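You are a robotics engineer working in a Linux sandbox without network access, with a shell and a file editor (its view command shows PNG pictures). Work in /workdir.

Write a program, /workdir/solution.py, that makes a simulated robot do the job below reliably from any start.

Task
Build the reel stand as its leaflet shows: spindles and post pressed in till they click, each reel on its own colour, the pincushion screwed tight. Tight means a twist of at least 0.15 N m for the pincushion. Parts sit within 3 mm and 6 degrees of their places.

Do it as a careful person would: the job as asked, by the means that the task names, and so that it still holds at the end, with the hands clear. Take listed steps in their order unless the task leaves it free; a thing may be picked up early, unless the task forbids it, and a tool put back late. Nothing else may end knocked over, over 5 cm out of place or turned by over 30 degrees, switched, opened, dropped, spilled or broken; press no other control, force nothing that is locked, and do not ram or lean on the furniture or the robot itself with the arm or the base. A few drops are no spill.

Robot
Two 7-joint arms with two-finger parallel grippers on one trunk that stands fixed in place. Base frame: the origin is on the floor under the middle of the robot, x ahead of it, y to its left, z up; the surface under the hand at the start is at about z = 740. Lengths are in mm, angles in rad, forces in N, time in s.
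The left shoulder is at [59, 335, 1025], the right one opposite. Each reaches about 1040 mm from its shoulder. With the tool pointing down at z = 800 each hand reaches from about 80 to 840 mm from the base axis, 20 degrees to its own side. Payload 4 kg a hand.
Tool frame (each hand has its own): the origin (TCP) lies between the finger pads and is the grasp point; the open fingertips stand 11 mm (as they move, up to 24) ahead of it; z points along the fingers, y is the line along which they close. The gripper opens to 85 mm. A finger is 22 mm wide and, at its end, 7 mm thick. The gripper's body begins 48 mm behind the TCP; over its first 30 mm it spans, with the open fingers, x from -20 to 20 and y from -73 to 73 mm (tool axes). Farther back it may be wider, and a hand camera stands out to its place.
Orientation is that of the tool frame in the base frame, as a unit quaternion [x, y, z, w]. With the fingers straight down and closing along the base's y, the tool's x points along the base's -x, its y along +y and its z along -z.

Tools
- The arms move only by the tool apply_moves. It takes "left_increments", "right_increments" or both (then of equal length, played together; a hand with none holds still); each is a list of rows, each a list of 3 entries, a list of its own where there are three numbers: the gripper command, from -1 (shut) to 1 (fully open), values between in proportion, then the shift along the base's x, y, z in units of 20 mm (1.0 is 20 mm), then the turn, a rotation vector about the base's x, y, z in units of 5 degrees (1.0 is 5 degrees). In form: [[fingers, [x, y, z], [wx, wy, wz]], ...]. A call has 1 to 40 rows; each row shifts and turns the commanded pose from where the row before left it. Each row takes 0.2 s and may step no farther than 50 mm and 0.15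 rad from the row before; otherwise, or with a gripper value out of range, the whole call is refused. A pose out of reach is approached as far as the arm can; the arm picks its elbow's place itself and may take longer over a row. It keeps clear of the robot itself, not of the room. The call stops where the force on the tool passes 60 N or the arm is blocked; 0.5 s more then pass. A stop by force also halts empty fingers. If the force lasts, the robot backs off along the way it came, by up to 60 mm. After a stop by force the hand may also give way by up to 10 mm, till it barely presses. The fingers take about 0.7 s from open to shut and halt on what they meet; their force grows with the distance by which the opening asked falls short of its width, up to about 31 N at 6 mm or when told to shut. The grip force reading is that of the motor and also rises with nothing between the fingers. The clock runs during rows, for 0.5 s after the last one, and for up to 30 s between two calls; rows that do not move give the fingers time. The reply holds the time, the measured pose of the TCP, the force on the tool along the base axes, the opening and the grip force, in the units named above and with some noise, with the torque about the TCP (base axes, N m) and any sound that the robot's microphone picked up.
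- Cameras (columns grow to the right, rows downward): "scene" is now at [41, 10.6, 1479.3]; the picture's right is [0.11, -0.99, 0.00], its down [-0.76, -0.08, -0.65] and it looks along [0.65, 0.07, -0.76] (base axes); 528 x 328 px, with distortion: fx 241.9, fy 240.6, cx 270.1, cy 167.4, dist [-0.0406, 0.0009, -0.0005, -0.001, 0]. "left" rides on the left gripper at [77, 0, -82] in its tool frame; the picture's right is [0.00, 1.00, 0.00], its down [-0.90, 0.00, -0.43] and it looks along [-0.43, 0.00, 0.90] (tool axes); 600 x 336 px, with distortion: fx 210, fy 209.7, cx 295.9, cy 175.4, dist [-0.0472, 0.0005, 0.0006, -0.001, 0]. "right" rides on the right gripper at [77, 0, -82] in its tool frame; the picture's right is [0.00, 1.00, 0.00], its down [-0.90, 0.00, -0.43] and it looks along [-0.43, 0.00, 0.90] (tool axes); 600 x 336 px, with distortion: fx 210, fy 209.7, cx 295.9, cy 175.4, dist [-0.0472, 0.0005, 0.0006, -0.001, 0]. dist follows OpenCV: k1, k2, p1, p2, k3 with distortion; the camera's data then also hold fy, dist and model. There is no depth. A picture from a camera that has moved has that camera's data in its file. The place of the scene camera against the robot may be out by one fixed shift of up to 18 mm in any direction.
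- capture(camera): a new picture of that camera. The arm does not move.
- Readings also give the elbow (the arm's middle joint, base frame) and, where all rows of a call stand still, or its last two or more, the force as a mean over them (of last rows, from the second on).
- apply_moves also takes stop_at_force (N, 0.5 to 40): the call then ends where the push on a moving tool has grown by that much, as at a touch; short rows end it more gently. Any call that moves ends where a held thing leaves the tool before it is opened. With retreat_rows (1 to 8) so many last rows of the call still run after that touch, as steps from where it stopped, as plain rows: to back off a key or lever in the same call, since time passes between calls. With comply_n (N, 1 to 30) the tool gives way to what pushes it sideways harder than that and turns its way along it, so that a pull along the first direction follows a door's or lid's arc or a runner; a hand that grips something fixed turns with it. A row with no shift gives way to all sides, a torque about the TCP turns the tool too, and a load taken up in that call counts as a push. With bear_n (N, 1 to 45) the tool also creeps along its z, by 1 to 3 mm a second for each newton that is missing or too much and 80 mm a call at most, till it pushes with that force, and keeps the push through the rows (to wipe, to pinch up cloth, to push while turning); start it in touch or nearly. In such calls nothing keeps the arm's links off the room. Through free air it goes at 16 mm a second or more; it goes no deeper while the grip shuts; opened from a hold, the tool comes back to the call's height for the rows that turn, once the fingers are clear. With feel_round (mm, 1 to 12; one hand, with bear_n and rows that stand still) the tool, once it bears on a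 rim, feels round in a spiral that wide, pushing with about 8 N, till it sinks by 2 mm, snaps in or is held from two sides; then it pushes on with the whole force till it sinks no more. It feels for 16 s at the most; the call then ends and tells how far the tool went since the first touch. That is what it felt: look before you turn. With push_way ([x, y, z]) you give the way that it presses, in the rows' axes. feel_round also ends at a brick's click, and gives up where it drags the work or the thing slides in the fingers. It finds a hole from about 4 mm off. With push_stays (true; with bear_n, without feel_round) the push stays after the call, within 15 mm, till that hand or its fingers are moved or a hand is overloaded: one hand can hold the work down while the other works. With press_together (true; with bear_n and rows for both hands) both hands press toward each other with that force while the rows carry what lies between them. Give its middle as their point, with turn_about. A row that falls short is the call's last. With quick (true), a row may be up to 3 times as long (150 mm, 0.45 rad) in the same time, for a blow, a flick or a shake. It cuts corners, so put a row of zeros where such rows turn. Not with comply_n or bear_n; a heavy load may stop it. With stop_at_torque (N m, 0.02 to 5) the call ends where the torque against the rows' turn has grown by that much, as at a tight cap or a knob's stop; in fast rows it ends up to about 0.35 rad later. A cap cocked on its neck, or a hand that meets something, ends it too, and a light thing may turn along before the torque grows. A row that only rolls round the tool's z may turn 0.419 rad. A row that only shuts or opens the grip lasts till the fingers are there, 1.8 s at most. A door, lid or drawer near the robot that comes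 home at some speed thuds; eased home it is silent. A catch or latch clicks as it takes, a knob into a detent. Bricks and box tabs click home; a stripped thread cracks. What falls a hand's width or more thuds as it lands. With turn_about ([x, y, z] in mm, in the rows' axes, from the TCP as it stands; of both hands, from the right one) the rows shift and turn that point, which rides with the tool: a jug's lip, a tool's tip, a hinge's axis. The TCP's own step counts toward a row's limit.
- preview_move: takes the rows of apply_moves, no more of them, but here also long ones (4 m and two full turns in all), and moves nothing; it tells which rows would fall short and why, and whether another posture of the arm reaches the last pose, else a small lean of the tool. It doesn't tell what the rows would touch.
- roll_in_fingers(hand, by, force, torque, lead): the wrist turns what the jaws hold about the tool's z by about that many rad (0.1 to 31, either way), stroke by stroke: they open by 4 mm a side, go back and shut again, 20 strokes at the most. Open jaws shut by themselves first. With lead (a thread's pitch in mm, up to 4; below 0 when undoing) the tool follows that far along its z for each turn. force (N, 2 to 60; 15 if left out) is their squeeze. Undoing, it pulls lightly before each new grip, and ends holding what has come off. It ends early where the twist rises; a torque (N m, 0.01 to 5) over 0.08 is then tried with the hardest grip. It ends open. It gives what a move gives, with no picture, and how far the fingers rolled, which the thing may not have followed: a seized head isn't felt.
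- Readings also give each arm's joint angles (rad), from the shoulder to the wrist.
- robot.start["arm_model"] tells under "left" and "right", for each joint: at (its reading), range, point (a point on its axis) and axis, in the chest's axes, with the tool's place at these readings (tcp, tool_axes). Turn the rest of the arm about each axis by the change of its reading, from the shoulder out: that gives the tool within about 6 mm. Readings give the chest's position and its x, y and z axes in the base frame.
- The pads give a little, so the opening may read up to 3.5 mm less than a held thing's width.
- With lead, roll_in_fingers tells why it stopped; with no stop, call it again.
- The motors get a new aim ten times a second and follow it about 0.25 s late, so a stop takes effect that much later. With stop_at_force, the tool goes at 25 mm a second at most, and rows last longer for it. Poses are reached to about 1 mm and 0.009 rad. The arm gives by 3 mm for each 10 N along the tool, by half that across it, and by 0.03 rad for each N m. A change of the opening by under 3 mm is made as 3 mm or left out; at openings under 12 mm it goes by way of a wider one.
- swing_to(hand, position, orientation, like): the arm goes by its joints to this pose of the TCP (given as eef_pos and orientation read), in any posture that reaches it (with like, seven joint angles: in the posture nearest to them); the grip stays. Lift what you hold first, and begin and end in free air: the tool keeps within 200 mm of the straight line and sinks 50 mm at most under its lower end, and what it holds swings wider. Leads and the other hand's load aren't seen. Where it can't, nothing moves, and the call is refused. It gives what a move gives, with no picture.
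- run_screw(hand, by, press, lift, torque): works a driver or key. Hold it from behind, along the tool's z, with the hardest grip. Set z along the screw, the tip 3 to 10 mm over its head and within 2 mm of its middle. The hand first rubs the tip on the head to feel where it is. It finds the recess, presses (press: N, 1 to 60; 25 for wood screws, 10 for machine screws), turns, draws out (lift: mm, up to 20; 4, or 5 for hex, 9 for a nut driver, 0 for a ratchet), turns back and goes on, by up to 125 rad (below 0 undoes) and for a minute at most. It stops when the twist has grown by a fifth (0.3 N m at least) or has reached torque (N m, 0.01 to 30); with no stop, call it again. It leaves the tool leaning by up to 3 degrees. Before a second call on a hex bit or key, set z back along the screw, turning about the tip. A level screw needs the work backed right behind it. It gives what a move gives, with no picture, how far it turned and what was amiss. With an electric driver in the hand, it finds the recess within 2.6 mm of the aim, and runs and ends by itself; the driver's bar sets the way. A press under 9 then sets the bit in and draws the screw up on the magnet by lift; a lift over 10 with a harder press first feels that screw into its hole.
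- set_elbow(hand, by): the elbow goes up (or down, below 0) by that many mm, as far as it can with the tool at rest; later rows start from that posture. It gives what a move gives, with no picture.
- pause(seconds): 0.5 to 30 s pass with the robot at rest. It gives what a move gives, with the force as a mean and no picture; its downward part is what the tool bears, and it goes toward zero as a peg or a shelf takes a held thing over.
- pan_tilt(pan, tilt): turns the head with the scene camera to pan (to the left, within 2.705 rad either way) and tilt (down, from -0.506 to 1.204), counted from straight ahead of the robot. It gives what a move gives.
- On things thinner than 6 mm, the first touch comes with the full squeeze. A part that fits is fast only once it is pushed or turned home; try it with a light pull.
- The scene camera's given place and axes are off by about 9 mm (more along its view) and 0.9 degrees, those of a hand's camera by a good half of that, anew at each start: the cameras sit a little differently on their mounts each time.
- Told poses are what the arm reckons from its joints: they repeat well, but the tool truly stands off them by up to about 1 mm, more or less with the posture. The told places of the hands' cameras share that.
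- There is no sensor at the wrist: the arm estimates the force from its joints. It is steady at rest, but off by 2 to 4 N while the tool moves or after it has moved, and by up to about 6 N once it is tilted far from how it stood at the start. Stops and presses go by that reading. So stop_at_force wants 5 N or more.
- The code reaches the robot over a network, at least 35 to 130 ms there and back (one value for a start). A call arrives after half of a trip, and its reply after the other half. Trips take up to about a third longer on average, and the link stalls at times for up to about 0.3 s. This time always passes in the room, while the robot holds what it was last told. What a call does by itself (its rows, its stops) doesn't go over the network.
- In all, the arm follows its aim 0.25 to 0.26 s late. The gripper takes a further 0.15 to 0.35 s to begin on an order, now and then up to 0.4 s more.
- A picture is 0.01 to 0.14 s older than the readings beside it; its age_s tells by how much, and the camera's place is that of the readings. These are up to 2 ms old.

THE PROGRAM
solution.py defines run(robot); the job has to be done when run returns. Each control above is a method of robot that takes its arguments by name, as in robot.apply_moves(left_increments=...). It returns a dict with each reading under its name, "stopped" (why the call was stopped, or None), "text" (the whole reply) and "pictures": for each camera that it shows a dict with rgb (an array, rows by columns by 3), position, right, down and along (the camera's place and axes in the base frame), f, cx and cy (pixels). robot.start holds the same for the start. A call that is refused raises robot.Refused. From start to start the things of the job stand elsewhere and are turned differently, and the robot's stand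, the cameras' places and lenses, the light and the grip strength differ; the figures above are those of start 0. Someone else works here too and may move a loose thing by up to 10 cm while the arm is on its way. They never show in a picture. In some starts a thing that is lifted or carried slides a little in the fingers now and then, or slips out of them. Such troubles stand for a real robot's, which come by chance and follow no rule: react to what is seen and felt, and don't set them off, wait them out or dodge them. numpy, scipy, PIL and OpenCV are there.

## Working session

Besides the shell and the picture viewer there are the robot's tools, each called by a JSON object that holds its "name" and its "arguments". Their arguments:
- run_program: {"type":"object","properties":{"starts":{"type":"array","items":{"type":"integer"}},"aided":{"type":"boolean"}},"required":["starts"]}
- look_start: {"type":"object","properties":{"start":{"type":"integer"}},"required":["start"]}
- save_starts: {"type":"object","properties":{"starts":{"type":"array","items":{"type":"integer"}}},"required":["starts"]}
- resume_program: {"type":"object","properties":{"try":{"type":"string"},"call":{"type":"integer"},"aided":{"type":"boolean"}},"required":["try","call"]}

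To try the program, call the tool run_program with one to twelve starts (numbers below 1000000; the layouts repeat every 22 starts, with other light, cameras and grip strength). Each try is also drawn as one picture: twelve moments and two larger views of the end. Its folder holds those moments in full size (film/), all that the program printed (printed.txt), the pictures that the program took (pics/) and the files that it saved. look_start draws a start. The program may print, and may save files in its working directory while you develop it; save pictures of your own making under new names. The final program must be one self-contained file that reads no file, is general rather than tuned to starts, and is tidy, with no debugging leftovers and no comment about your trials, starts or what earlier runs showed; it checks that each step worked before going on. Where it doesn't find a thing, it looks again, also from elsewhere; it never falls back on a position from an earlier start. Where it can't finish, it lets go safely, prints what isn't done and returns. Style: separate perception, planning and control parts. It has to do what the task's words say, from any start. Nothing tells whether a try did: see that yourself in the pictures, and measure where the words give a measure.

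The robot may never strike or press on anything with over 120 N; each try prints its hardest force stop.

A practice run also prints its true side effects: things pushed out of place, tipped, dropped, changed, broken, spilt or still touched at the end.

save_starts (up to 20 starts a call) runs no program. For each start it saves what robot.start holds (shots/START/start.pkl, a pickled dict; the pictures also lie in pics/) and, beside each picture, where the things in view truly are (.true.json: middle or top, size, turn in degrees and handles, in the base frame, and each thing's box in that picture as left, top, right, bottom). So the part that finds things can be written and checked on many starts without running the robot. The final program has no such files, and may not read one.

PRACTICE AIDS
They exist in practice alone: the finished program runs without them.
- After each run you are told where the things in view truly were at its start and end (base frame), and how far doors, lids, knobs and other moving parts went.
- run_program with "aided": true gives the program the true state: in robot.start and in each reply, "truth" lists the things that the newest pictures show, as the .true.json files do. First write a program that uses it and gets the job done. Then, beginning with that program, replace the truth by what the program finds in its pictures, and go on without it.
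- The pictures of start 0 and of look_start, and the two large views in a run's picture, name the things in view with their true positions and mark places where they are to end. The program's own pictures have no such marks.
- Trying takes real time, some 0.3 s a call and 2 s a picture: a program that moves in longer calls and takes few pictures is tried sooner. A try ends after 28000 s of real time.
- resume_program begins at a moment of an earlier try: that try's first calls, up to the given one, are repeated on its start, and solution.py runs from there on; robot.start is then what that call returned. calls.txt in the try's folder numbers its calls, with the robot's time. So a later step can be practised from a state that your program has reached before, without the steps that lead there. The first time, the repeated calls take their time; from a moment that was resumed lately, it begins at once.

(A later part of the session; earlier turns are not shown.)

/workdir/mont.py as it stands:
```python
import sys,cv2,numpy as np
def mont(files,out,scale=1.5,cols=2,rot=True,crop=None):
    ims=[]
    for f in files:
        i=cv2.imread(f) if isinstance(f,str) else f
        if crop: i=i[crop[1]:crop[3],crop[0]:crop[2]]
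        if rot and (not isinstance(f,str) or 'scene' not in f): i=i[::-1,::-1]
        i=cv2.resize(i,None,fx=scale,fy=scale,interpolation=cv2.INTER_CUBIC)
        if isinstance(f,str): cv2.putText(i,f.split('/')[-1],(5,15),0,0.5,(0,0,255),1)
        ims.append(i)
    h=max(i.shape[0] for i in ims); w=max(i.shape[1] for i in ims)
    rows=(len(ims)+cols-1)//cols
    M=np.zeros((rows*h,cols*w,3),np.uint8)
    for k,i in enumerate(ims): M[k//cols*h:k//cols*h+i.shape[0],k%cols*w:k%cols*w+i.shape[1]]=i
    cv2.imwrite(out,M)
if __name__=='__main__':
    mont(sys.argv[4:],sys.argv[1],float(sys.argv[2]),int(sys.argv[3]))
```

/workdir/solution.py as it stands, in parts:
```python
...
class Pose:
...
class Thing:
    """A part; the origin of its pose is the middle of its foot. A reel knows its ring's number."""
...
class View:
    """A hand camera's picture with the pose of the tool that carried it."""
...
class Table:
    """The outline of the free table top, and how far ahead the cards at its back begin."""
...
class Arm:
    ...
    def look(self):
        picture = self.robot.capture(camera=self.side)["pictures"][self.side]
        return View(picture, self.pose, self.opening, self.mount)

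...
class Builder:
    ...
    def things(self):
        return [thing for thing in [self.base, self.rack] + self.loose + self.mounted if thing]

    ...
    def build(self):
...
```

```bash
cd /workdir && cat src/g_job.py; cat src/rec.py rec.py 2>/dev/null; cat dev.py
```

```text
# ======================================================================================
# Control: the job
# ======================================================================================

STOCK = {"disc": 1, "cushion": 1, "reel": 6, "bobbin": 4, "post": 1}
ENGAGED = {"spindle": BASE_TOP - HOLE_FLOOR, "reel": HOLE_FLOOR + SPINDLE_LENGTH - BASE_TOP,
           "post": TENON_TOP - BASE_TOP, "disc": POST_NECK - POST_SHOULDER,
           "bobbin": DISC_HEIGHT - DISC_PLATE, "cushion": 6.0}
CUSHION_SEAT = 140.3
THREAD_LEAD = 1.25
SWEEP = 40.0
NUDGES = [(0, 0), (0, 0), (1.3, 0), (-1.3, 0), (0, 1.3), (0, -1.3)]


@dataclass
class Slot:
    """A place on the stand for a kind of thing, given relative to the thing that carries it."""
    kind: str
    carrier: Thing
    offset: np.ndarray
    ring: int = -1

    @property
    def seat(self):
        return upright(self.carrier.pose(self.offset), self.carrier.pose.yaw)


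class Builder:
    def __init__(self, robot):
        self.robot = robot
        self.arms = {side: Arm(robot, side) for side in ("left", "right")}
        self.arm = self.arms["left"]
        self.base = self.rack = self.table = self.hues = None
        self.loose, self.mounted = [], []

    @property
    def things(self):
        return [thing for thing in [self.base, self.rack] + self.loose + self.mounted if thing]

    # ---- getting about -----------------------------------------------------------------

    def hang(self, arm, tool=None):
        """How far the fingers and what they hold reach below the tool's origin."""
        tool = tool or arm.pose
        below = tool.pos[2] - tool(hand_points(0))[:, 2].min()
        return max(below, tool.pos[2] - (tool * arm.held.pose).pos[2] + 4) if arm.held else below

    def travel(self, arm, goal):
        """Goes up, across over everything on the way, and down to the goal."""
        hang = max(self.hang(arm), self.hang(arm, goal))
        height = safe_height(arm.pose.pos, goal.pos, hang, self.things)
        arm.rise(height)
        over = goal.shifted(max(0, height - goal.pos[2]) * UP)
        try:
            arm.move(over)
        except Trouble:
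            if arm.stopped or (arm.held and not arm.holds(arm.held.kind)):
                raise
            arm.move(arm.pose.shifted(self.inward(arm, 60) + 70 * UP))
            arm.swing(over.shifted(self.inward(arm, 60) + 70 * UP))
            arm.move(over)
        arm.move(goal, pace=25)

    @staticmethod
    def inward(arm, distance):
        return -distance * heading(arm.reach.bearing(arm.pose.pos))

    def park(self, arm):
        if not arm.parked:
            self.travel(arm, Pose(np.array([540, arm.sign * 440, TABLE_Z + 250]), hand_turn(0, 15)))
            arm.parked = True

    def use(self, side):
        """Gives one arm the room, with the other out of its way."""
        self.park(self.arms["right" if side == "left" else "left"])
        self.arm = self.arms[side]
        return self.arm

    # ---- looking round -----------------------------------------------------------------

    def sweep_views(self, arm, shift=0.0):
        """Pictures of the arm's half of the table from three places."""
        views = []
        for x, y, yaw in ((610, 350, 0), (710, 320, 0), (640, 160, -15)):
            self.travel(arm, Pose(np.array([x - abs(shift), arm.sign * y + shift, TABLE_Z + 245]),
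                                  hand_turn(arm.sign * yaw, 25)))
            views.append(arm.look())
        return views

    def base_views(self, arm, base, yaws):
        views = []
        for yaw in yaws:
            bearing = arm.reach.bearing(base.pos)
            self.travel(arm, viewpoint(base(BASE_TOP * UP), bearing + yaw, 30, 290))
            views.append(arm.look())
        return views

    def calibrated_views(self, arm):
        """Sets the mount of the arm's camera; gives the views taken for that and the base's pose."""
        views = []
        for shift, yaws in ((0, (-35, 35)), (-70, (-20, 20)), (70, (-50, 0))):
            views += self.sweep_views(arm, shift)
            base = spot_base(views)
            if base is not None:
                views += self.base_views(arm, base, yaws)
                arm.mount, base, error = calibrate(views, base)
                if error < 0.3:
                    return views, base
        raise Trouble(f"the {arm.side} camera doesn't find the base")

    def survey(self):
        for arm in self.arms.values():
            arm.swing(Pose(np.array([610, arm.sign * 350, TABLE_Z + 245]), hand_turn(0, 25)))
        views = []
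        for side in ("right", "left"):
            self.arm = self.arms[side]
            own, base = self.calibrated_views(self.arm)
            views += own
            if side == "right":
                self.park(self.arm)
        self.base = Thing("base", align_with_tenon(views, base))
        self.table = find_table(views, self.base.pose)
        self.hues = ring_hues(views, self.base.pose)
        self.take_stock(views)

    def take_stock(self, views):
        """Finds all that is still to be mounted."""
        self.rack = find_rack(views) or self.rack
        self.loose = []
        if self.rack and not self.count("spindle") == 6:
            feet = self.rack.pose(RACK_HOLES + RACK_FLOOR * UP)
            spindles = [Thing("spindle", upright(foot)) for foot in feet]
            ranked = sorted(spindles, key=lambda s: -settle(nearest_views(views, s.top, 4), s, 6)[1])
            self.loose += ranked[:6 - self.count("spindle")]
        for kind, count in STOCK.items():
            if count > self.count(kind):
                self.loose += find_things(views, kind, count - self.count(kind), self.table, self.things)
        filled = {part.ring for part in self.mounted if part.kind == "reel"}
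        reels = [thing for thing in self.loose if thing.kind == "reel"]
        if reels:
            free = {ring: hue for ring, hue in enumerate(self.hues) if ring not in filled}
            name_reels(views, reels, free, self.things)

    def count(self, kind):
        return sum(part.kind == kind for part in self.mounted)

    def look_again(self, shift):
        """Looks over the whole table anew, for things that aren't where they were."""
        views = []
        for side in sorted(self.arms, key=lambda side: side == self.arm.side):
            views += self.sweep_views(self.use(side), shift)
        self.take_stock(views)

    def track_stand(self, view):
        """Brings the poses of the base and of all on it up to date."""
        held = [Thing(self.arm.held.kind, view.tool * self.arm.held.pose)] if self.arm.held else []
        pose, met = fit_stand(view, self.base, self.mounted, self.things + held, 5)
        if met < SURE:
            raise Trouble("the stand isn't where it was")
        self.move_stand(pose)

    def move_stand(self, pose):
        change = pose * self.base.pose.inv()
        for thing in [self.base] + self.mounted:
            thing.pose = change * thing.pose

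    # ---- taking a thing ----------------------------------------------------------------

    def confirm(self, arm, thing, reach):
        """Measures a thing from close by, and tells how far it stands from where it was thought."""
        view, before = arm.look(), thing.top
        if thing.kind == "spindle":
            pose, met = settle_spindle(view, thing, reach)
        else:
            pose, met = settle([view], thing, reach, self.things)
        if met < (0.3 if thing.kind == "post" else SURE):
            raise Trouble(f"the {thing.kind} isn't where it was")
        thing.pose = pose
        return np.linalg.norm(thing.top - before)

    def take(self, thing, slot):
        grip = GRIPS[thing.kind]
        reaches = {side: arm.reach for side, arm in self.arms.items()}
        plan = plan_transfer(reaches, thing, slot.seat, self.things, self.table,
                             SWEEP if thing.kind == "cushion" else 0)
        if plan is None:
            raise Trouble(f"no arm reaches the {thing.kind}")
        arm = self.use(plan.side)
        pads = (plan.hold.inv())(PAD_MIDDLE)[2]

        def grasp():
            yaw = plan.yaw + (wrap(thing.pose.yaw - plan.yaw, 90) if thing.kind in SYMMETRY else 0)
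            return upright(thing.pose(pads * UP) - pads * UP, yaw) * plan.hold.inv()

        above = max(thing.top[2] + 14 - (grasp().pos[2] - self.hang(arm, grasp())), 30) * UP
        arm.fingers = (grip.width + 2 * grip.room) / 42.5 - 1
        self.travel(arm, grasp().shifted(above))
        self.confirm(arm, thing, 9)
        arm.move(grasp().shifted(above), within=1.0)
        if arm.feel_to(grasp(), 5) and arm.off(grasp()) > 2.5 and arm.feel_to(grasp(), 3):
            raise Trouble(f"the fingers met something beside the {thing.kind}")
        if self.confirm(arm, thing, 4) > 3:
            raise Trouble(f"the {thing.kind} has moved")
        arm.move(grasp(), within=0.8)
        arm.set_opening(0)
        if not arm.holds(thing.kind):
            raise Trouble(f"the fingers missed the {thing.kind}")
        self.loose.remove(thing)
        arm.held = replace(thing, pose=centred_hold(arm.pose, thing.pose, pads))
        arm.taken_at = arm.pose
        arm.rise(arm.pose.pos[2] + 26, pace=9)
        return arm

    # ---- putting it on the stand -------------------------------------------------------

    def aim(self, arm, slot, yaw, nudge):
        """Looks at the held thing and its seat from just above; gives the tool's seated pose."""
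        part = arm.held

        def seated():
            turned = wrap(slot.seat.yaw - yaw, 90) if part.kind in SYMMETRY else 0
            return upright(slot.seat.pos, yaw + turned) * part.pose.inv()

        lift = ENGAGED[part.kind] + (26 if part.kind == "disc" else 14)
        back = -16 * heading(yaw) if part.kind == "spindle" else 0
        self.travel(arm, seated().shifted(lift * UP + back))
        view = arm.look()
        hold, met = fit_held(view, part.kind, part.pose)
        if met > 0.3:
            part.pose = hold
        self.track_stand(view)
        if part.kind == "bobbin":
            pose, met = settle([view], slot.carrier, 2, self.things + [Thing("bobbin", view.tool * part.pose)])
            if met > SURE:
                slot.carrier.pose = pose
        return seated().shifted(turn(yaw).apply([*nudge, 0]))

    def start_on_seat(self, arm, slot, yaw):
        """Brings the held thing onto its peg or into its hole; gives the tool's seated pose."""
        depth = ENGAGED[slot.kind]
        for nudge in NUDGES:
            seated = self.aim(arm, slot, yaw, nudge)
            if slot.kind == "disc":
                arm.move(seated.shifted((depth + 17) * UP), pace=10, within=0.6)
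                arm.feel_to(seated.shifted((depth + 3) * UP), 3)
            else:
                arm.move(seated.shifted((depth + 3) * UP), pace=10, within=0.35)
            goal = max(depth - 9, -4 if slot.kind == "cushion" else 0)
            arm.feel_to(seated.shifted(goal * UP), 1.5)
            left = arm.pose.pos[2] - seated.pos[2]
            if left < (depth + 1.5 if slot.kind == "cushion" else depth - 4):
                return seated
            arm.rise(seated.pos[2] + depth + 10, pace=10)
        raise Trouble(f"the {slot.kind} doesn't go onto its seat")

    def press_home(self, arm, seated):
        """Presses a push fit in till it clicks; tells whether it did."""
        for force in (16, 22):
            start, travel = arm.pose, arm.pose.pos[2] - seated.pos[2] + force / 1.1
            if not arm.feel_to(start.shifted(-travel * UP), 2, force):
                clicked = arm.clicked
                arm.follow([arm.pose.shifted((travel - start.pos[2] + arm.pose.pos[2]) * UP)])
                return clicked
            if arm.clicked:
                return True
        return False

    def slide_home(self, arm, seated):
        for force in (TOUCH, 9):
            if arm.pose.pos[2] - seated.pos[2] > 1.5:
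                arm.feel_to(seated.shifted(-0.5 * UP), 4, force)

    def screw_home(self, arm, seated, yaw):
        """Turns the cushion down its thread, stroke by stroke, till it is tight."""
        hold, kind = arm.held.pose, arm.held.kind
        foot = np.array([*(seated * hold).pos[:2], (arm.pose * hold).pos[2]])
        for _ in range(36):
            angles = np.linspace(0, 2 * SWEEP, 17)[1:]
            before = arm.pose.yaw
            arm.follow([upright(foot - (min(angle / 5, 2.5) + angle / 360 * THREAD_LEAD) * UP, yaw - angle)
                        * hold.inv() for angle in angles], stop_at_torque=0.25)
            if arm.stopped:
                return True
            foot = foot - wrap(before - arm.pose.yaw) / 360 * THREAD_LEAD * UP
            part = arm.held
            arm.set_opening(GRIPS[kind].width + 9)
            arm.follow([upright(foot, yaw - angle) * hold.inv() for angle in angles[-2::-1]]
                       + [upright(foot, yaw) * hold.inv()])
            arm.move(upright(foot, yaw) * hold.inv(), within=0.8)
            arm.set_opening(0)
            arm.held = part
        return False

    def put(self, arm, slot):
        part = arm.held
        sweep = SWEEP if part.kind == "cushion" else 0
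        _, yaw = best_stance(arm.reach, part.kind, slot.seat, part.pose, self.things, self.table, 60, sweep)
        seated = self.start_on_seat(arm, slot, yaw + sweep)
        if part.kind in ("spindle", "post"):
            done = arm.clicked or self.press_home(arm, seated)
        elif part.kind == "cushion":
            done = self.screw_home(arm, seated, yaw + sweep)
        else:
            done = self.slide_home(arm, seated) is None
        arm.set_opening(GRIPS[part.kind].width + 2 * GRIPS[part.kind].room)
        part.pose = upright(slot.seat.pos, (seated * part.pose).yaw)
        self.mounted.append(part)
        arm.rise(part.top[2] + self.hang(arm) + 35, pace=15)
        view = arm.look()
        self.track_stand(view)
        pose, met = settle([view], part, 3, self.things)
        print(part.kind, "done" if done else "NOT DONE", np.round(pose.pos - part.pose.pos, 1), round(met, 2))
        if met > SURE:
            part.pose = pose
        return part

    def fill(self, slot):
        for attempt in range(4):
            fitting = [thing for thing in self.loose if thing.kind == slot.kind
                       and (slot.kind != "reel" or thing.ring == slot.ring)]
            try:
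                if not fitting:
                    raise Trouble(f"no {slot.kind} is in sight")
                return self.put(self.take(min(fitting, key=lambda thing: thing.pose.pos[0]), slot), slot)
            except Trouble as trouble:
                print(trouble)
                arm = self.arm
                if arm.held and arm.holds(arm.held.kind):
                    self.travel(arm, arm.taken_at.shifted(26 * UP))
                    arm.feel_to(arm.taken_at, 2)
                arm.set_opening(GRIPS[slot.kind].width + 2 * GRIPS[slot.kind].room)
                self.look_again((0, -60, 60, 0)[attempt])
        print(f"gave up on {slot.kind}")

    def build(self):
        self.survey()
        far_first = np.argsort(-self.base.pose(HOLES)[:, 0])
        spindles = {k: self.fill(Slot("spindle", self.base, HOLES[k] + HOLE_FLOOR * UP)) for k in far_first}
        for k in far_first:
            if spindles[k]:
                self.fill(Slot("reel", spindles[k], (BASE_TOP - HOLE_FLOOR) * UP, k))
        post = self.fill(Slot("post", self.base, BASE_TOP * UP))
        disc = self.fill(Slot("disc", post, POST_SHOULDER * UP))
        for k in np.argsort(-disc.pose(PINS)[:, 0]):
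            self.fill(Slot("bobbin", disc, PINS[k] + DISC_PLATE * UP))
        self.fill(Slot("cushion", post, (CUSHION_SEAT - BASE_TOP) * UP))
        for arm in self.arms.values():
            self.park(arm)


def run(robot):
    Builder(robot).build()


# ---- development recorder ----
import pickle as _pk, traceback as _tb, sys as _sys
_run = run
class _Rec:
    def __init__(s, r):
        s._r = r; s.start = r.start; s.Refused = r.Refused; s.log = [('start', {}, dict(r.start), '')]
    def __getattr__(s, name):
        def call(**kw):
            where = '>'.join(f.name for f in _tb.extract_stack()[:-1] if f.name not in ('run', 'build', '<module>') and 'solution' in f.filename)
            try: rep = getattr(s._r, name)(**kw)
            except s.Refused as e:
                s.log.append((name, kw, {'refused': str(e)}, where)); raise
            s.log.append((name, kw, dict(rep), where)); return rep
        return call
def run(robot):
    r = _Rec(robot)
    try: _run(r)
    except Exception: print(_tb.format_exc()[-700:])
    finally:
        for e in r.log:
            if 'pictures' in e[2]:
                e[2]['pictures'] = {c: {**p, 'rgb': cv2.imencode('.png', np.ascontiguousarray(p['rgb']))[1]} for c, p in e[2]['pictures'].items()}
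        _pk.dump(r.log, open('log.pkl', 'wb'))
import pickle,cv2,sys,glob,time
for f in sorted(glob.glob('/workdir/src/[a-z]_*.py')): exec(compile(open(f).read(),f,'exec'))
from mont import mont
np.set_printoptions(suppress=True,precision=2,linewidth=170)
def mk(p,mount=np.zeros(6)):
    p={'tag':'','width':85,**p}
    v=View(p,Pose(np.array(p['tcp'],float),Rotation.from_quat(p['quat'])),p['width'],mount); v.tag=p['tag']; v.truth=p.get('truth'); v.cam=p['cam']; return v
def draw(v,items,k=4,half=None,centre=None,gamma=0.8,text=''):
    """items: list of (edges,pose,things)"""
    pts=[]
    for edges,pose,things in items:
        e=in_sight(v,edges,pose,things)
        if e: pts.append(v.project(pose(np.vstack([x.points for x in e]))))
    pts=np.vstack(pts) if pts else np.zeros((0,2))
    if centre is None: centre=(pts.min(0)+pts.max(0))/2 if len(pts) else np.array([300,170])
    if half is None: half=200//k
    o=np.round(centre-half).astype(int)
    pad=cv2.copyMakeBorder(v.rgb,400,400,400,400,cv2.BORDER_CONSTANT)
    o=np.clip(o,-400,[600,336])
    im=pad[o[1]+400:o[1]+400+2*half,o[0]+400:o[0]+400+2*half]
    im=(255*np.clip(im,0,1)**gamma).astype(np.uint8)[:,:,::-1]
    im=cv2.resize(im,None,fx=k,fy=k,interpolation=cv2.INTER_CUBIC)
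    for q in (pts-o+0.5)*k-0.5: cv2.circle(im,tuple(np.round(q).astype(int).tolist()),1,(255,255,0),-1)
    cv2.putText(im,text,(3,12),0,0.45,(0,0,255),1)
    return im
```

```bash
cd /workdir && ls runs | tail; ls runs/013_start0; cat runs/013_start0/printed.txt; cat > lg.py <<'EOF'
import pickle,sys,numpy as np,re
np.set_printoptions(suppress=True,precision=1,linewidth=200)
from scipy.spatial.transform import Rotation
def load(d): return pickle.load(open(f'/workdir/runs/{d}/log.pkl','rb'))
def line(i,e):
    n,kw,r,w=e
    if 'refused' in r: return f"{i} {n} REFUSED {r['refused'][:200]} {w}"
    side='left' if ('left_increments' in kw or kw.get('hand')=='left' or kw.get('camera')=='left') else 'right'
    rows=kw.get(side+'_increments')
    opt={k:v for k,v in kw.items() if k.startswith('stop') or k in('bear_n','feel_round')}
    w=w.replace('>follow','').replace('fill>','')
    snd=re.findall(r'(?i)sound[^\n]*|heard[^\n]*',r['text'])
    R=Rotation.from_quat(r[side+'_orientation']); z=R.apply([0,0,1]); x=R.apply([1,0,0])
    return f"{i} {r['t']:.0f} {side[0]} {n[:5]} {len(rows) if rows else ''} {list(opt.values()) or ''} p{np.array(r[side+'_eef_pos'])} y{np.degrees(np.arctan2(x[1],x[0])):.0f} F{np.array(r[side+'_ft_force'])} w{r[side+'_gripper_width']} {'STOP' if r['stopped'] else ''} {snd[0][:40] if snd else ''} {w}"
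if __name__=='__main__':
    L=load(sys.argv[1]); a,b=(int(x) for x in sys.argv[2:4]) if len(sys.argv)>3 else (1,len(L))
    pat=sys.argv[4] if len(sys.argv)>4 else ''
    for i in range(a,min(b,len(L))):
        s=line(i,L[i])
        if re.search(pat,s): print(s)
EOF
python lg.py 013_start0 1 700 'confirm' | tail -14; python lg.py 013_start0 1 700 'press_home' | head -30
```

```text
012_start1
012_start2
012_start3
012_start4
012_start5
012_start6
013_start0
013_start1
013_start2
013_start3
calls.txt
film
film.png
log.pkl
pics
printed.txt
solution.py
spindle done [ 0.5 -0.5  0. ] 0.94
spindle done [ 0.3 -0.4  0. ] 1.0
spindle done [-0.  -0.3  0. ] 1.0
spindle done [-0.  -0.3  0. ] 1.0
spindle done [ 0.3 -0.2  0. ] 1.0
spindle done [-0.2 -0.4  0. ] 1.0
reel done [-0.5 -0.3  0. ] 0.94
reel done [ 0.1 -0.6  0. ] 0.98
reel done [0.1 0.  0. ] 1.0
reel done [-0.1 -0.2  0. ] 1.0
reel done [0.  0.1 0. ] 1.0
reel done [ 0.1 -0.2  0. ] 0.98
post done [-0.4 -0.1  0. ] 0.88
disc done [-0.3  0.1  0. ] 0.82
bobbin done [-0.4  0.5  0. ] 0.8
bobbin done [-0.5 -0.7  0. ] 0.77
bobbin done [-0.6 -0.5  0. ] 0.75
bobbin done [-0.7 -0.4  0. ] 0.86
the cushion isn't where it was
the cushion isn't where it was
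the cushion isn't where it was
the cushion isn't where it was
gave up on cushionTraceback (most recent call last):
  File "/workdir/lg.py", line 19, in <module>
    s=line(i,L[i])
  File "/workdir/lg.py", line 13, in line
    R=Rotation.from_quat(r[side+'_orientation']); z=R.apply([0,0,1]); x=R.apply([1,0,0])
                         ~^^^^^^^^^^^^^^^^^^^^^
KeyError: 'right_orientation'
Traceback (most recent call last):
  File "/workdir/lg.py", line 19, in <module>
    s=line(i,L[i])
  File "/workdir/lg.py", line 13, in line
    R=Rotation.from_quat(r[side+'_orientation']); z=R.apply([0,0,1]); x=R.apply([1,0,0])
                         ~^^^^^^^^^^^^^^^^^^^^^
KeyError: 'right_orientation'
```

```bash
cd /workdir && python - <<'EOF'
from lg import *
L=load('013_start0')
seen=set()
for i,e in enumerate(L):
    k=(e[0],tuple(sorted(e[2])))
    if k not in seen:
        seen.add(k); print(i,e[0],sorted(e[2])); print('   ',e[2]['text'][:700].replace('\n',' | '))
for e in L:
    if 'snap' in e[2]['text'] or 'click' in e[2]['text']: print(e[2]['text']); break
EOF
```

```text
0 start ['arm_model', 'chest axes', 'chest position', 'head pan, tilt', 'left_eef_pos', 'left_elbow', 'left_ft_force', 'left_grasp_force', 'left_gripper_width', 'left_joint angles', 'left_orientation', 'left_torque', 'pictures', 'right_eef_pos', 'right_elbow', 'right_ft_force', 'right_grasp_force', 'right_gripper_width', 'right_joint angles', 'right_orientation', 'right_torque', 'stopped', 't', 'text']
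    t: 0.0 | left_eef_pos: [478.5, 258.9, 1066.4] | left_orientation: [-0.002, 1.0, 0.0, 0.002] | left_ft_force: [0.0, 0.0, 0.0] | left_torque: [0.0, 0.0, 0.0] | left_gripper_width: 85.0 | left_grasp_force: 0.1 | left_joint angles: [-0.14, 0.305, -0.424, 1.457, 0.126, 1.403, 2.848] | left_elbow: [181.9, 352.9, 1426.9] | right_eef_pos: [517.5, -165.5, 1006.5] | right_orientation: [0.0, 1.0, 0.0, 0.001] | right_ft_force: [0.0, 0.0, 0.0] | right_torque: [0.0, 0.0, 0.0] | right_gripper_width: 85.0 | right_grasp_force: 0.1 | right_joint angles: [-0.093, 0.557, -0.738, 1.382, 0.374, 1.344, 2.489] | right_elbow: [277.1, -357.0, 1383.9] | chest position: [-0.0, 0.1, 1024.8] | chest axes: [[1.0, -0.0002, 0.0], [0.0002, 1.0, 0.0], [0.0, 0.0
1 swing_to ['chest axes', 'chest position', 'head pan, tilt', 'left_eef_pos', 'left_elbow', 'left_ft_force', 'left_grasp_force', 'left_gripper_width', 'left_joint angles', 'left_orientation', 'left_torque', 'pictures', 'right_eef_pos', 'right_elbow', 'right_ft_force', 'right_grasp_force', 'right_gripper_width', 'right_joint angles', 'right_orientation', 'right_torque', 'stopped', 't', 'text']
    t: 8.8 | left_eef_pos: [609.7, 349.5, 985.3] | left_orientation: [0.976, -0.002, 0.217, -0.001] | left_ft_force: [-0.2, -0.5, -1.0] | left_torque: [0.05, 0.03, 0.04] | left_gripper_width: 85.0 | left_grasp_force: 0.1 | left_joint angles: [-0.098, 0.354, -0.065, 1.73, 0.009, 0.621, 0.04] | left_elbow: [203.9, 350.1, 1419.9] | right_eef_pos: [517.5, -165.5, 1006.5] | right_orientation: [0.0, 1.0, 0.0, 0.001] | right_ft_force: [-0.4, 0.1, 0.3] | right_torque: [-0.02, -0.04, -0.02] | right_gripper_width: 85.0 | right_grasp_force: 0.0 | right_joint angles: [-0.093, 0.557, -0.738, 1.382, 0.374, 1.342, 2.489] | right_elbow: [277.1, -357.0, 1383.9] | chest position: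 [-0.0, 0.1, 1024.8] | chest axes: [[1.0, 0.0, 0.0], [0.0, 1.0, 0.0], 
3 capture ['pictures', 'stopped', 'taken', 'text']
    taken
4 apply_moves ['chest axes', 'chest position', 'head pan, tilt', 'left_eef_pos', 'left_elbow', 'left_ft_force', 'left_grasp_force', 'left_gripper_width', 'left_joint angles', 'left_orientation', 'left_torque', 'pictures', "right joints allow a turn about the tool's z of", 'right_eef_pos', 'right_elbow', 'right_ft_force', 'right_grasp_force', 'right_gripper_width', 'right_joint angles', 'right_orientation', 'right_torque', 'stopped', 't', 'text']
    t: 17.9 | left_eef_pos: [609.7, 349.7, 985.2] | left_orientation: [0.976, -0.002, 0.217, -0.001] | left_ft_force: [-0.2, -0.8, -2.0] | left_torque: [0.15, -0.02, 0.12] | left_gripper_width: 85.0 | left_grasp_force: 0.0 | left_joint angles: [-0.098, 0.354, -0.065, 1.73, 0.009, 0.621, 0.04] | left_elbow: [203.9, 350.1, 1419.9] | right_eef_pos: [710.3, -320.5, 985.8] | right_orientation: [0.977, 0.0, 0.213, 0.001] | right_ft_force: [-1.9, -0.7, 1.1] | right_torque: [0.12, -0.14, -0.06] | right_gripper_width: 85.0 | right_grasp_force: 0.1 | right_joint angles: [-0.003, 0.572, -0.035, 1.36, 0.044, 0.782, -0.047] | right_elbow: [288.0, -335.9, 1377.9] | right joints allow a turn about the tool's z of: [3.665, -3.665] | chest positio
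17 apply_moves ['chest axes', 'chest position', 'head pan, tilt', "left joints allow a turn about the tool's z of", 'left_eef_pos', 'left_elbow', 'left_ft_force', 'left_grasp_force', 'left_gripper_width', 'left_joint angles', 'left_orientation', 'left_torque', 'pictures', 'right_eef_pos', 'right_elbow', 'right_ft_force', 'right_grasp_force', 'right_gripper_width', 'right_joint angles', 'right_orientation', 'right_torque', 'stopped', 't', 'text']
    t: 34.9 | left_eef_pos: [710.7, 321.7, 986.2] | left_orientation: [0.977, 0.002, 0.215, -0.001] | left_ft_force: [1.2, -1.7, -0.9] | left_torque: [0.4, 0.19, 0.02] | left_gripper_width: 85.0 | left_grasp_force: 0.2 | left_joint angles: [-0.003, 0.571, -0.03, 1.363, 0.038, 0.775, -0.045] | left_elbow: [287.0, 336.1, 1378.9] | right_eef_pos: [539.3, -440.1, 990.6] | right_orientation: [0.991, 0.0, 0.132, 0.003] | right_ft_force: [-1.6, -1.6, 0.4] | right_torque: [0.3, -0.03, 0.04] | right_gripper_width: 85.0 | right_grasp_force: 0.2 | right_joint angles: [-0.443, 0.326, -0.232, 1.698, 0.023, 0.867, 0.22] | right_elbow: [178.1, -392.0, 1424.1] | left joints allow a turn about the tool's z of: [3.665, -3.665] | chest position: [-0
34 apply_moves ['chest axes', 'chest position', 'head pan, tilt', "left joints allow a turn about the tool's z of", 'left_eef_pos', 'left_elbow', 'left_ft_force', 'left_grasp_force', 'left_gripper_width', 'left_joint angles', 'left_mean force', 'left_orientation', 'left_torque', 'pictures', 'right_eef_pos', 'right_elbow', 'right_ft_force', 'right_grasp_force', 'right_gripper_width', 'right_joint angles', 'right_mean force', 'right_orientation', 'right_torque', 'stopped', 't', 'text']
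    t: 70.0 | left_eef_pos: [576.4, 307.8, 798.7] | left_orientation: [0.977, -0.026, 0.214, 0.01] | left_ft_force: [-0.3, -0.8, -0.6] | left_mean force: [0.01, -0.77, -0.53] | left_torque: [0.2, 0.04, 0.05] | left_gripper_width: 8.0 | left_grasp_force: 31.0 | left_joint angles: [0.005, 0.641, -0.035, 2.051, 0.105, 0.019, -0.08] | left_elbow: [311.2, 334.1, 1361.9] | right_eef_pos: [539.4, -440.4, 990.5] | right_orientation: [0.991, 0.0, 0.132, 0.003] | right_ft_force: [-1.4, -1.0, 1.1] | right_mean force: [-1.36, -1.09, 1.15] | right_torque: [0.29, 0.0, 0.04] | right_gripper_width: 85.0 | right_grasp_force: 0.1 | right_joint angles: [-0.443, 0.326, -0.232, 1.698, 0.023, 0.866, 0.222] | right_elbow: [178.1, -392.0, 1424.1] | left jo
43 apply_moves ['chest axes', 'chest position', 'head pan, tilt', "left joints allow a turn about the tool's z of", 'left_eef_pos', 'left_elbow', 'left_ft_force', 'left_grasp_force', 'left_gripper_width', 'left_joint angles', 'left_orientation', 'left_torque', 'pictures', 'right_eef_pos', 'right_elbow', 'right_ft_force', 'right_grasp_force', 'right_gripper_width', 'right_joint angles', 'right_orientation', 'right_torque', 'stopped', 'stopped in row 9 (left hand)', 't', 'text']
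    t: 82.5 | left_eef_pos: [784.8, 33.9, 812.0] | left_orientation: [0.958, -0.19, 0.21, 0.046] | left_ft_force: [0.8, -0.6, -1.0] | left_torque: [0.14, 0.23, -0.01] | left_gripper_width: 8.0 | left_grasp_force: 30.8 | left_joint angles: [0.335, 1.075, -0.117, 0.941, 0.134, 0.7, -0.061] | left_elbow: [410.9, 212.9, 1226.0] | right_eef_pos: [539.4, -440.4, 990.5] | right_orientation: [0.991, 0.0, 0.132, 0.003] | right_ft_force: [-1.4, -1.2, 0.8] | right_torque: [0.3, -0.01, 0.08] | right_gripper_width: 85.0 | right_grasp_force: 0.1 | right_joint angles: [-0.443, 0.326, -0.232, 1.698, 0.023, 0.866, 0.222] | right_elbow: [178.1, -392.0, 1424.1] | left joints allow a turn about the tool's z of: [3.491, -3.491] | chest position: [-0.0
44 apply_moves ['chest axes', 'chest position', 'head pan, tilt', "left joints allow a turn about the tool's z of", 'left_eef_pos', 'left_elbow', 'left_ft_force', 'left_grasp_force', 'left_gripper_width', 'left_joint angles', 'left_orientation', 'left_torque', 'pictures', 'right_eef_pos', 'right_elbow', 'right_ft_force', 'right_grasp_force', 'right_gripper_width', 'right_joint angles', 'right_orientation', 'right_torque', 'stopped', 'stopped in row 12 (left hand)', 't', 'text']
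    t: 85.7 | left_eef_pos: [785.5, 32.8, 802.0] | left_orientation: [0.957, -0.19, 0.212, 0.046] | left_ft_force: [1.0, -1.1, 0.8] | left_torque: [0.27, 0.28, 0.02] | left_gripper_width: 8.0 | left_grasp_force: 30.7 | left_joint angles: [0.339, 1.087, -0.115, 0.948, 0.134, 0.674, -0.063] | left_elbow: [413.2, 212.0, 1221.2] | right_eef_pos: [539.3, -440.4, 990.5] | right_orientation: [0.991, 0.0, 0.132, 0.003] | right_ft_force: [-1.6, -1.2, 1.0] | right_torque: [0.32, -0.01, 0.07] | right_gripper_width: 85.0 | right_grasp_force: 0.0 | right_joint angles: [-0.443, 0.326, -0.232, 1.698, 0.023, 0.866, 0.222] | right_elbow: [178.1, -392.0, 1424.1] | left joints allow a turn about the tool's z of: [3.491, -3.491] | chest position: [-0
45 apply_moves ['chest axes', 'chest position', 'head pan, tilt', 'heard', "left joints allow a turn about the tool's z of", 'left_eef_pos', 'left_elbow', 'left_ft_force', 'left_grasp_force', 'left_gripper_width', 'left_joint angles', 'left_orientation', 'left_torque', 'pictures', 'right_eef_pos', 'right_elbow', 'right_ft_force', 'right_grasp_force', 'right_gripper_width', 'right_joint angles', 'right_orientation', 'right_torque', 'stopped', 'stopped in row 10 (left hand)', 't', 'text']
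    t: 88.2 | left_eef_pos: [785.4, 32.9, 800.8] | left_orientation: [0.957, -0.191, 0.214, 0.043] | left_ft_force: [1.6, -1.1, -0.6] | left_torque: [0.23, 0.23, -0.03] | left_gripper_width: 8.0 | left_grasp_force: 31.0 | left_joint angles: [0.344, 1.087, -0.106, 0.953, 0.138, 0.668, -0.068] | left_elbow: [412.2, 210.0, 1221.0] | right_eef_pos: [539.4, -440.4, 990.5] | right_orientation: [0.991, 0.0, 0.132, 0.003] | right_ft_force: [-1.7, -1.0, 1.5] | right_torque: [0.25, -0.02, 0.06] | right_gripper_width: 85.0 | right_grasp_force: 0.0 | right_joint angles: [-0.443, 0.326, -0.232, 1.698, 0.023, 0.867, 0.222] | right_elbow: [178.1, -392.0, 1424.1] | left joints allow a turn about the tool's z of: [3.491, -3.491] | chest position: 
64 apply_moves ['chest axes', 'chest position', 'head pan, tilt', "left joints allow a turn about the tool's z of", 'left_eef_pos', 'left_elbow', 'left_ft_force', 'left_grasp_force', 'left_gripper_width', 'left_joint angles', 'left_orientation', 'left_torque', 'pictures', 'right_eef_pos', 'right_elbow', 'right_ft_force', 'right_grasp_force', 'right_gripper_width', 'right_joint angles', 'right_orientation', 'right_torque', 'stopped', 'stopped in row 10 (left hand)', 't', 'text']
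    t: 115.1 | left_eef_pos: [775.7, -43.9, 802.6] | left_orientation: [0.947, -0.237, 0.211, 0.057] | left_ft_force: [0.3, -0.2, -0.1] | left_torque: [0.01, 0.02, 0.06] | left_gripper_width: 8.0 | left_grasp_force: 30.3 | left_joint angles: [0.433, 1.152, -0.122, 0.799, 0.133, 0.756, -0.045] | left_elbow: [411.0, 173.8, 1197.1] | right_eef_pos: [539.3, -440.4, 990.5] | right_orientation: [0.991, 0.0, 0.132, 0.003] | right_ft_force: [-1.5, -1.0, 0.5] | right_torque: [0.37, 0.05, 0.0] | right_gripper_width: 85.0 | right_grasp_force: 0.0 | right_joint angles: [-0.443, 0.326, -0.23, 1.698, 0.023, 0.866, 0.222] | right_elbow: [178.1, -392.0, 1424.1] | left joints allow a turn about the tool's z of: [3.491, -3.491] | chest position: [-
85 apply_moves ['chest axes', 'chest position', 'head pan, tilt', "left joints allow a turn about the tool's z of", 'left_eef_pos', 'left_elbow', 'left_ft_force', 'left_grasp_force', 'left_gripper_width', 'left_joint angles', 'left_orientation', 'left_torque', 'pictures', 'right_eef_pos', 'right_elbow', 'right_ft_force', 'right_grasp_force', 'right_gripper_width', 'right_joint angles', 'right_orientation', 'right_torque', 'stopped', 'stopped in row 7 (left hand)', 't', 'text']
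    t: 141.9 | left_eef_pos: [723.9, 80.4, 813.6] | left_orientation: [0.96, -0.177, 0.213, 0.038] | left_ft_force: [-0.4, 0.3, 1.0] | left_torque: [0.15, 0.09, 0.02] | left_gripper_width: 8.0 | left_grasp_force: 30.9 | left_joint angles: [0.312, 0.904, -0.084, 1.326, 0.133, 0.478, -0.089] | left_elbow: [376.0, 233.1, 1285.0] | right_eef_pos: [539.3, -440.4, 990.5] | right_orientation: [0.991, 0.0, 0.132, 0.003] | right_ft_force: [-0.6, -1.5, -0.2] | right_torque: [0.38, 0.13, -0.05] | right_gripper_width: 85.0 | right_grasp_force: 0.1 | right_joint angles: [-0.443, 0.326, -0.23, 1.698, 0.023, 0.866, 0.222] | right_elbow: [178.1, -392.0, 1424.1] | left joints allow a turn about the tool's z of: [3.84, -3.84] | chest position: [-0.
93 apply_moves ['chest axes', 'chest position', 'head pan, tilt', "left joints allow a turn about the tool's z of", 'left_eef_pos', 'left_elbow', 'left_ft_force', 'left_grasp_force', 'left_gripper_width', 'left_joint angles', 'left_orientation', 'left_torque', 'pictures', 'right_eef_pos', 'right_elbow', 'right_ft_force', 'right_grasp_force', 'right_gripper_width', 'right_joint angles', 'right_orientation', 'right_torque', 'stopped', 'stopped in row 8 (left hand)', 't', 'text']
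    t: 150.3 | left_eef_pos: [723.3, 81.2, 812.7] | left_orientation: [0.96, -0.179, 0.212, 0.04] | left_ft_force: [-0.8, -1.4, 1.3] | left_torque: [0.29, 0.23, 0.14] | left_gripper_width: 8.0 | left_grasp_force: 31.2 | left_joint angles: [0.307, 0.906, -0.089, 1.328, 0.127, 0.478, -0.077] | left_elbow: [376.8, 235.0, 1285.0] | right_eef_pos: [539.3, -440.4, 990.5] | right_orientation: [0.991, 0.0, 0.132, 0.003] | right_ft_force: [-0.2, -1.5, 0.1] | right_torque: [0.4, 0.21, -0.04] | right_gripper_width: 85.0 | right_grasp_force: 0.0 | right_joint angles: [-0.443, 0.326, -0.23, 1.698, 0.023, 0.866, 0.222] | right_elbow: [178.1, -392.0, 1424.1] | left joints allow a turn about the tool's z of: [3.84, -3.84] | chest position: [-0.0,
95 apply_moves ['chest axes', 'chest position', 'head pan, tilt', 'heard', "left joints allow a turn about the tool's z of", 'left_eef_pos', 'left_elbow', 'left_ft_force', 'left_grasp_force', 'left_gripper_width', 'left_joint angles', 'left_orientation', 'left_torque', 'pictures', 'right_eef_pos', 'right_elbow', 'right_ft_force', 'right_grasp_force', 'right_gripper_width', 'right_joint angles', 'right_orientation', 'right_torque', 'stopped', 't', 'text']
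    t: 156.0 | left_eef_pos: [724.1, 80.7, 797.0] | left_orientation: [0.959, -0.179, 0.215, 0.04] | left_ft_force: [-8.4, 2.0, 18.0] | left_torque: [0.51, 0.39, 0.21] | left_gripper_width: 7.7 | left_grasp_force: 30.7 | left_joint angles: [0.311, 0.93, -0.082, 1.337, 0.129, 0.438, -0.08] | left_elbow: [382.1, 232.0, 1277.0] | right_eef_pos: [538.8, -440.4, 990.9] | right_orientation: [0.991, 0.0, 0.132, 0.003] | right_ft_force: [-0.7, -0.8, 0.1] | right_torque: [0.3, 0.12, -0.03] | right_gripper_width: 85.0 | right_grasp_force: 0.1 | right_joint angles: [-0.443, 0.326, -0.23, 1.698, 0.023, 0.866, 0.222] | right_elbow: [178.1, -392.0, 1424.1] | left joints allow a turn about the tool's z of: [3.84, -3.84] | chest position: [-0.5, 
138 apply_moves ['chest axes', 'chest position', 'head pan, tilt', 'heard', "left joints allow a turn about the tool's z of", 'left_eef_pos', 'left_elbow', 'left_ft_force', 'left_grasp_force', 'left_gripper_width', 'left_joint angles', 'left_orientation', 'left_torque', 'pictures', 'right_eef_pos', 'right_elbow', 'right_ft_force', 'right_grasp_force', 'right_gripper_width', 'right_joint angles', 'right_orientation', 'right_torque', 'stopped', 'stopped in row 7 (left hand)', 't', 'text']
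    t: 212.6 | left_eef_pos: [651.3, 51.7, 809.4] | left_orientation: [0.952, -0.22, 0.209, 0.051] | left_ft_force: [-1.1, -0.1, -2.8] | left_torque: [0.56, 0.41, -0.15] | left_gripper_width: 8.0 | left_grasp_force: 30.7 | left_joint angles: [0.379, 0.813, -0.086, 1.557, 0.138, 0.346, -0.091] | left_elbow: [344.9, 222.0, 1314.8] | right_eef_pos: [539.4, -440.4, 990.5] | right_orientation: [0.991, 0.0, 0.132, 0.003] | right_ft_force: [-0.8, -0.8, 1.3] | right_torque: [0.17, 0.15, -0.04] | right_gripper_width: 85.0 | right_grasp_force: 0.2 | right_joint angles: [-0.442, 0.326, -0.23, 1.698, 0.023, 0.866, 0.222] | right_elbow: [178.1, -392.0, 1424.1] | left joints allow a turn about the tool's z of: [4.014, -4.014] | chest position: 
254 apply_moves ['chest axes', 'chest position', 'head pan, tilt', "left joints allow a turn about the tool's z of", 'left_eef_pos', 'left_elbow', 'left_ft_force', 'left_grasp_force', 'left_gripper_width', 'left_joint angles', 'left_orientation', 'left_torque', 'pictures', 'right_eef_pos', 'right_elbow', 'right_ft_force', 'right_grasp_force', 'right_gripper_width', 'right_joint angles', 'right_orientation', 'right_torque', 'stopped', 'stopped in row 14 (left hand)', 't', 'text']
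    t: 351.2 | left_eef_pos: [724.5, 81.9, 800.0] | left_orientation: [0.968, -0.177, 0.177, 0.032] | left_ft_force: [-0.2, -1.5, 1.4] | left_torque: [0.31, 0.26, 0.05] | left_gripper_width: 36.0 | left_grasp_force: 31.1 | left_joint angles: [0.325, 0.953, -0.059, 1.229, 0.079, 0.6, -0.044] | left_elbow: [387.1, 226.0, 1268.9] | right_eef_pos: [539.2, -440.3, 990.6] | right_orientation: [0.991, 0.0, 0.132, 0.003] | right_ft_force: [0.0, 0.4, 0.3] | right_torque: [0.0, 0.1, -0.09] | right_gripper_width: 85.0 | right_grasp_force: 0.1 | right_joint angles: [-0.442, 0.325, -0.229, 1.698, 0.021, 0.866, 0.222] | right_elbow: [178.1, -392.0, 1424.1] | left joints allow a turn about the tool's z of: [3.665, -3.665] | chest position: [0.0,
328 apply_moves ['chest axes', 'chest position', 'head pan, tilt', 'left_eef_pos', 'left_elbow', 'left_ft_force', 'left_grasp_force', 'left_gripper_width', 'left_joint angles', 'left_mean force', 'left_orientation', 'left_torque', 'pictures', "right joints allow a turn about the tool's z of", 'right_eef_pos', 'right_elbow', 'right_ft_force', 'right_grasp_force', 'right_gripper_width', 'right_joint angles', 'right_mean force', 'right_orientation', 'right_torque', 'stopped', 't', 'text']
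    t: 454.6 | left_eef_pos: [540.0, 439.5, 989.7] | left_orientation: [0.992, 0.001, 0.129, -0.003] | left_ft_force: [0.3, 0.2, 0.5] | left_mean force: [0.25, 0.18, 0.42] | left_torque: [0.06, 0.08, -0.02] | left_gripper_width: 47.6 | left_grasp_force: 0.1 | left_joint angles: [-0.276, 0.319, -0.012, 1.698, -0.075, 0.876, 0.304] | left_elbow: [185.1, 371.1, 1423.9] | right_eef_pos: [774.0, -188.8, 822.2] | right_orientation: [0.985, 0.001, 0.174, 0.0] | right_ft_force: [-1.8, 0.1, 2.0] | right_mean force: [-1.8, 0.08, 1.94] | right_torque: [0.13, -0.09, -0.03] | right_gripper_width: 28.0 | right_grasp_force: 30.7 | right_joint angles: [0.192, 0.974, -0.077, 1.091, 0.206, 0.745, -0.351] | right_elbow: [403.1, -269.0, 1260.8] | right
338 apply_moves ['chest axes', 'chest position', 'head pan, tilt', 'left_eef_pos', 'left_elbow', 'left_ft_force', 'left_grasp_force', 'left_gripper_width', 'left_joint angles', 'left_orientation', 'left_torque', 'pictures', "right joints allow a turn about the tool's z of", 'right_eef_pos', 'right_elbow', 'right_ft_force', 'right_grasp_force', 'right_gripper_width', 'right_joint angles', 'right_orientation', 'right_torque', 'stopped', 'stopped in row 11 (right hand)', 't', 'text']
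    t: 468.2 | left_eef_pos: [540.0, 439.5, 989.7] | left_orientation: [0.992, 0.001, 0.129, -0.003] | left_ft_force: [0.5, -0.8, 0.3] | left_torque: [0.18, 0.07, -0.01] | left_gripper_width: 47.6 | left_grasp_force: 0.1 | left_joint angles: [-0.276, 0.319, -0.012, 1.698, -0.075, 0.876, 0.304] | left_elbow: [185.1, 371.1, 1423.9] | right_eef_pos: [714.1, 4.5, 845.2] | right_orientation: [0.981, -0.077, 0.175, 0.017] | right_ft_force: [-1.6, -0.9, 2.0] | right_torque: [0.11, -0.06, -0.04] | right_gripper_width: 28.0 | right_grasp_force: 31.0 | right_joint angles: [0.581, 1.018, 0.03, 0.911, 0.258, 0.967, -0.846] | right_elbow: [362.2, -138.0, 1246.0] | right joints allow a turn about the tool's z of: [2.618, -4.189] | chest positio
339 apply_moves ['chest axes', 'chest position', 'head pan, tilt', 'heard', 'left_eef_pos', 'left_elbow', 'left_ft_force', 'left_grasp_force', 'left_gripper_width', 'left_joint angles', 'left_orientation', 'left_torque', 'pictures', "right joints allow a turn about the tool's z of", 'right_eef_pos', 'right_elbow', 'right_ft_force', 'right_grasp_force', 'right_gripper_width', 'right_joint angles', 'right_orientation', 'right_torque', 'stopped', 'stopped in row 11 (right hand)', 't', 'text']
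    t: 471.1 | left_eef_pos: [540.0, 439.5, 989.7] | left_orientation: [0.992, 0.001, 0.129, -0.003] | left_ft_force: [1.8, -0.2, -0.2] | left_torque: [0.09, 0.22, 0.05] | left_gripper_width: 47.6 | left_grasp_force: 0.1 | left_joint angles: [-0.276, 0.319, -0.012, 1.698, -0.075, 0.876, 0.304] | left_elbow: [185.1, 371.1, 1423.9] | right_eef_pos: [713.2, 4.0, 842.8] | right_orientation: [0.98, -0.078, 0.18, 0.015] | right_ft_force: [-0.5, 0.0, 1.9] | right_torque: [0.09, -0.07, -0.09] | right_gripper_width: 28.0 | right_grasp_force: 30.8 | right_joint angles: [0.586, 1.011, 0.037, 0.939, 0.262, 0.937, -0.857] | right_elbow: [359.8, -136.9, 1248.0] | right joints allow a turn about the tool's z of: [2.618, -4.189] | chest position:
t: 88.2
left_eef_pos: [785.4, 32.9, 800.8]
left_orientation: [0.957, -0.191, 0.214, 0.043]
left_ft_force: [1.6, -1.1, -0.6]
left_torque: [0.23, 0.23, -0.03]
left_gripper_width: 8.0
left_grasp_force: 31.0
left_joint angles: [0.344, 1.087, -0.106, 0.953, 0.138, 0.668, -0.068]
left_elbow: [412.2, 210.0, 1221.0]
right_eef_pos: [539.4, -440.4, 990.5]
right_orientation: [0.991, 0.0, 0.132, 0.003]
right_ft_force: [-1.7, -1.0, 1.5]
right_torque: [0.25, -0.02, 0.06]
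right_gripper_width: 85.0
right_grasp_force: 0.0
right_joint angles: [-0.443, 0.326, -0.232, 1.698, 0.023, 0.867, 0.222]
right_elbow: [178.1, -392.0, 1424.1]
left joints allow a turn about the tool's z of: [3.491, -3.491]
chest position: [-0.0, 0.1, 1024.8]
chest axes: [[1.0, 0.0, 0.0], [0.0, 1.0, 0.0], [0.0, 0.0, 1.0]]
head pan, tilt: [0.11, 0.862]
heard: snap
stopped in row 10 (left hand): the force on the tool changed by as much as was asked; the commanded pose now lies on the row's line, as far along as the tool got
```

```bash
cd /workdir && cat > lg.py <<'EOF'
import pickle,sys,numpy as np,re
np.set_printoptions(suppress=True,precision=1,linewidth=200)
from scipy.spatial.transform import Rotation
def load(d): return pickle.load(open(f'/workdir/runs/{d}/log.pkl','rb'))
def line(i,e):
    n,kw,r,w=e
    w=w.replace('>follow','').replace('fill>','')
    if 'refused' in r: return f"{i} {n} REFUSED {r['refused'][:200]} {w}"
    if n=='capture': return f"{i} capture {kw['camera']} {w}"
    side='left' if ('left_increments' in kw or kw.get('hand')=='left') else 'right'
    rows=kw.get(side+'_increments')
    opt={k:v for k,v in kw.items() if k.startswith('stop') or k in('bear_n','feel_round')}
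    R=Rotation.from_quat(r[side+'_orientation']); z=R.apply([0,0,1]); x=R.apply([1,0,0])
    a=lambda k:','.join(f'{v:.1f}' for v in r[side+k])
    return f"{i} t{r['t']:.0f} {side[0]} {'' if rows else n}{len(rows) if rows else ''} {list(opt.values()) or ''} p{a('_eef_pos')} y{np.degrees(np.arctan2(x[1],x[0])):.0f} F{a('_ft_force')} w{r[side+'_gripper_width']} {'STOP' if r['stopped'] else ''} {r.get('heard','')} {w}"
if __name__=='__main__':
    L=load(sys.argv[1]); a,b=(int(x) for x in sys.argv[2:4]) if len(sys.argv)>3 else (1,len(L))
    pat=sys.argv[4] if len(sys.argv)>4 else ''
    for i in range(a,min(b,len(L))):
        s=line(i,L[i])
        if re.search(pat,s): print(s)
EOF
cat > replay.py <<'EOF'
"""Replays a recorded try against the solution.py that was run (or the current one)."""
import importlib.util,cv2,sys,pickle
from lg import load
class End(BaseException): pass
class Fake:
    class Refused(Exception): pass
    def __init__(s,log,until=None):
        s.log=log; s.i=0; s.start=s.dec(log[0][2]); s.until=until or len(log)
    def dec(s,r):
        r=dict(r)
        if 'pictures' in r: r['pictures']={c:{**p,'rgb':cv2.imdecode(p['rgb'],1)} for c,p in r['pictures'].items()}
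        return r
    def __getattr__(s,name):
        def call(**kw):
            s.i+=1
            if s.i>=s.until: raise End()
            n,k,r,w=s.log[s.i]
            if n!=name: print('MISMATCH',s.i,n,name); raise End()
            if 'refused' in r: raise s.Refused(r['refused'])
            return s.dec(r)
        return call
def module(d):
    sp=importlib.util.spec_from_file_location('sol',f'/workdir/runs/{d}/solution.py'); m=importlib.util.module_from_spec(sp); sys.modules['sol']=m; sp.loader.exec_module(m); return m
def states(d,quiet=True):
    """Replays, and gives for each capture: the view and a snapshot of the things."""
    import os,io,contextlib
    f=f'/workdir/runs/{d}/states.pkl'
    if os.path.exists(f): return pickle.load(open(f,'rb'))
    m=module(d); fake=Fake(load(d)); out={}
    b=m.Builder(fake); look=m.Arm.look
    P=lambda p:(p.pos.copy(),p.rot.as_quat())
    T=lambda t:t and (t.kind,P(t.pose),t.ring)
    def spy(arm,*a,**k):
        v=look(arm,*a,**k)
        out[fake.i]=dict(side=arm.side,tool=P(arm.pose),opening=arm.opening,mount=arm.mount.copy(),held=T(arm.held),base=T(b.base),rack=T(b.rack),loose=[T(t) for t in b.loose],mounted=[T(t) for t in b.mounted],where=fake.log[fake.i][3],table=b.table and (b.table.outline,b.table.back),hues=b.hues)
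        return v
    m.Arm.look=spy
    with contextlib.redirect_stdout(io.StringIO()):
        try: b.build()
        except End: pass
        except Exception as e: print('EXC',e,file=sys.stderr)
    last={s['side']:s['mount'] for s in out.values()}
    for s in out.values():
        if not s['mount'].any(): s['mount']=last[s['side']]
    if fake.i<len(fake.log)-1: print('replayed only',fake.i,len(fake.log))
    pickle.dump(out,open(f,'wb')); return out
if __name__=='__main__':
    for d in sys.argv[1:]: print(d,len(states(d)))
EOF
cat >> dev.py <<'EOF'

import replay as _rp, lg as _lg
from types import SimpleNamespace as _NS
_logs={}
def state(d,i):
    if d not in _logs: _logs[d]=(_lg.load(d),_rp.states(d))
    L,S=_logs[d]; s=S[i]
    P=lambda p:Pose(p[0].copy(),Rotation.from_quat(p[1]))
    T=lambda t:t and Thing(t[0],P(t[1]),t[2])
    p=L[i][2]['pictures'][s['side']]
    v=View({**p,'rgb':cv2.imdecode(p['rgb'],1)},P(s['tool']),s['opening'],s['mount'])
    n=_NS(v=v,held=T(s['held']),base=T(s['base']),rack=T(s['rack']),loose=[T(t) for t in s['loose']],mounted=[T(t) for t in s['mounted']],where=s['where'],i=i,side=s['side'],table=s['table'] and Table(*s['table']),hues=s['hues'])
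    n.things=[t for t in [n.base,n.rack]+n.loose+n.mounted if t]
    return n
def caps(d,pat=''):
    import re
    return [i for i,s in _rp.states(d).items() if re.search(pat,s['where'])]
EOF
nproc; for s in 0 1 2 3; do OMP_NUM_THREADS=1 python replay.py 013_start$s & done; time wait
```

```text
2
013_start1 116
013_start0 117
013_start2 107
013_start3 121EXC 'NoneType' object has no attribute 'pose'

real	1m42.823s
user	3m5.846s
sys	0m2.266s
```

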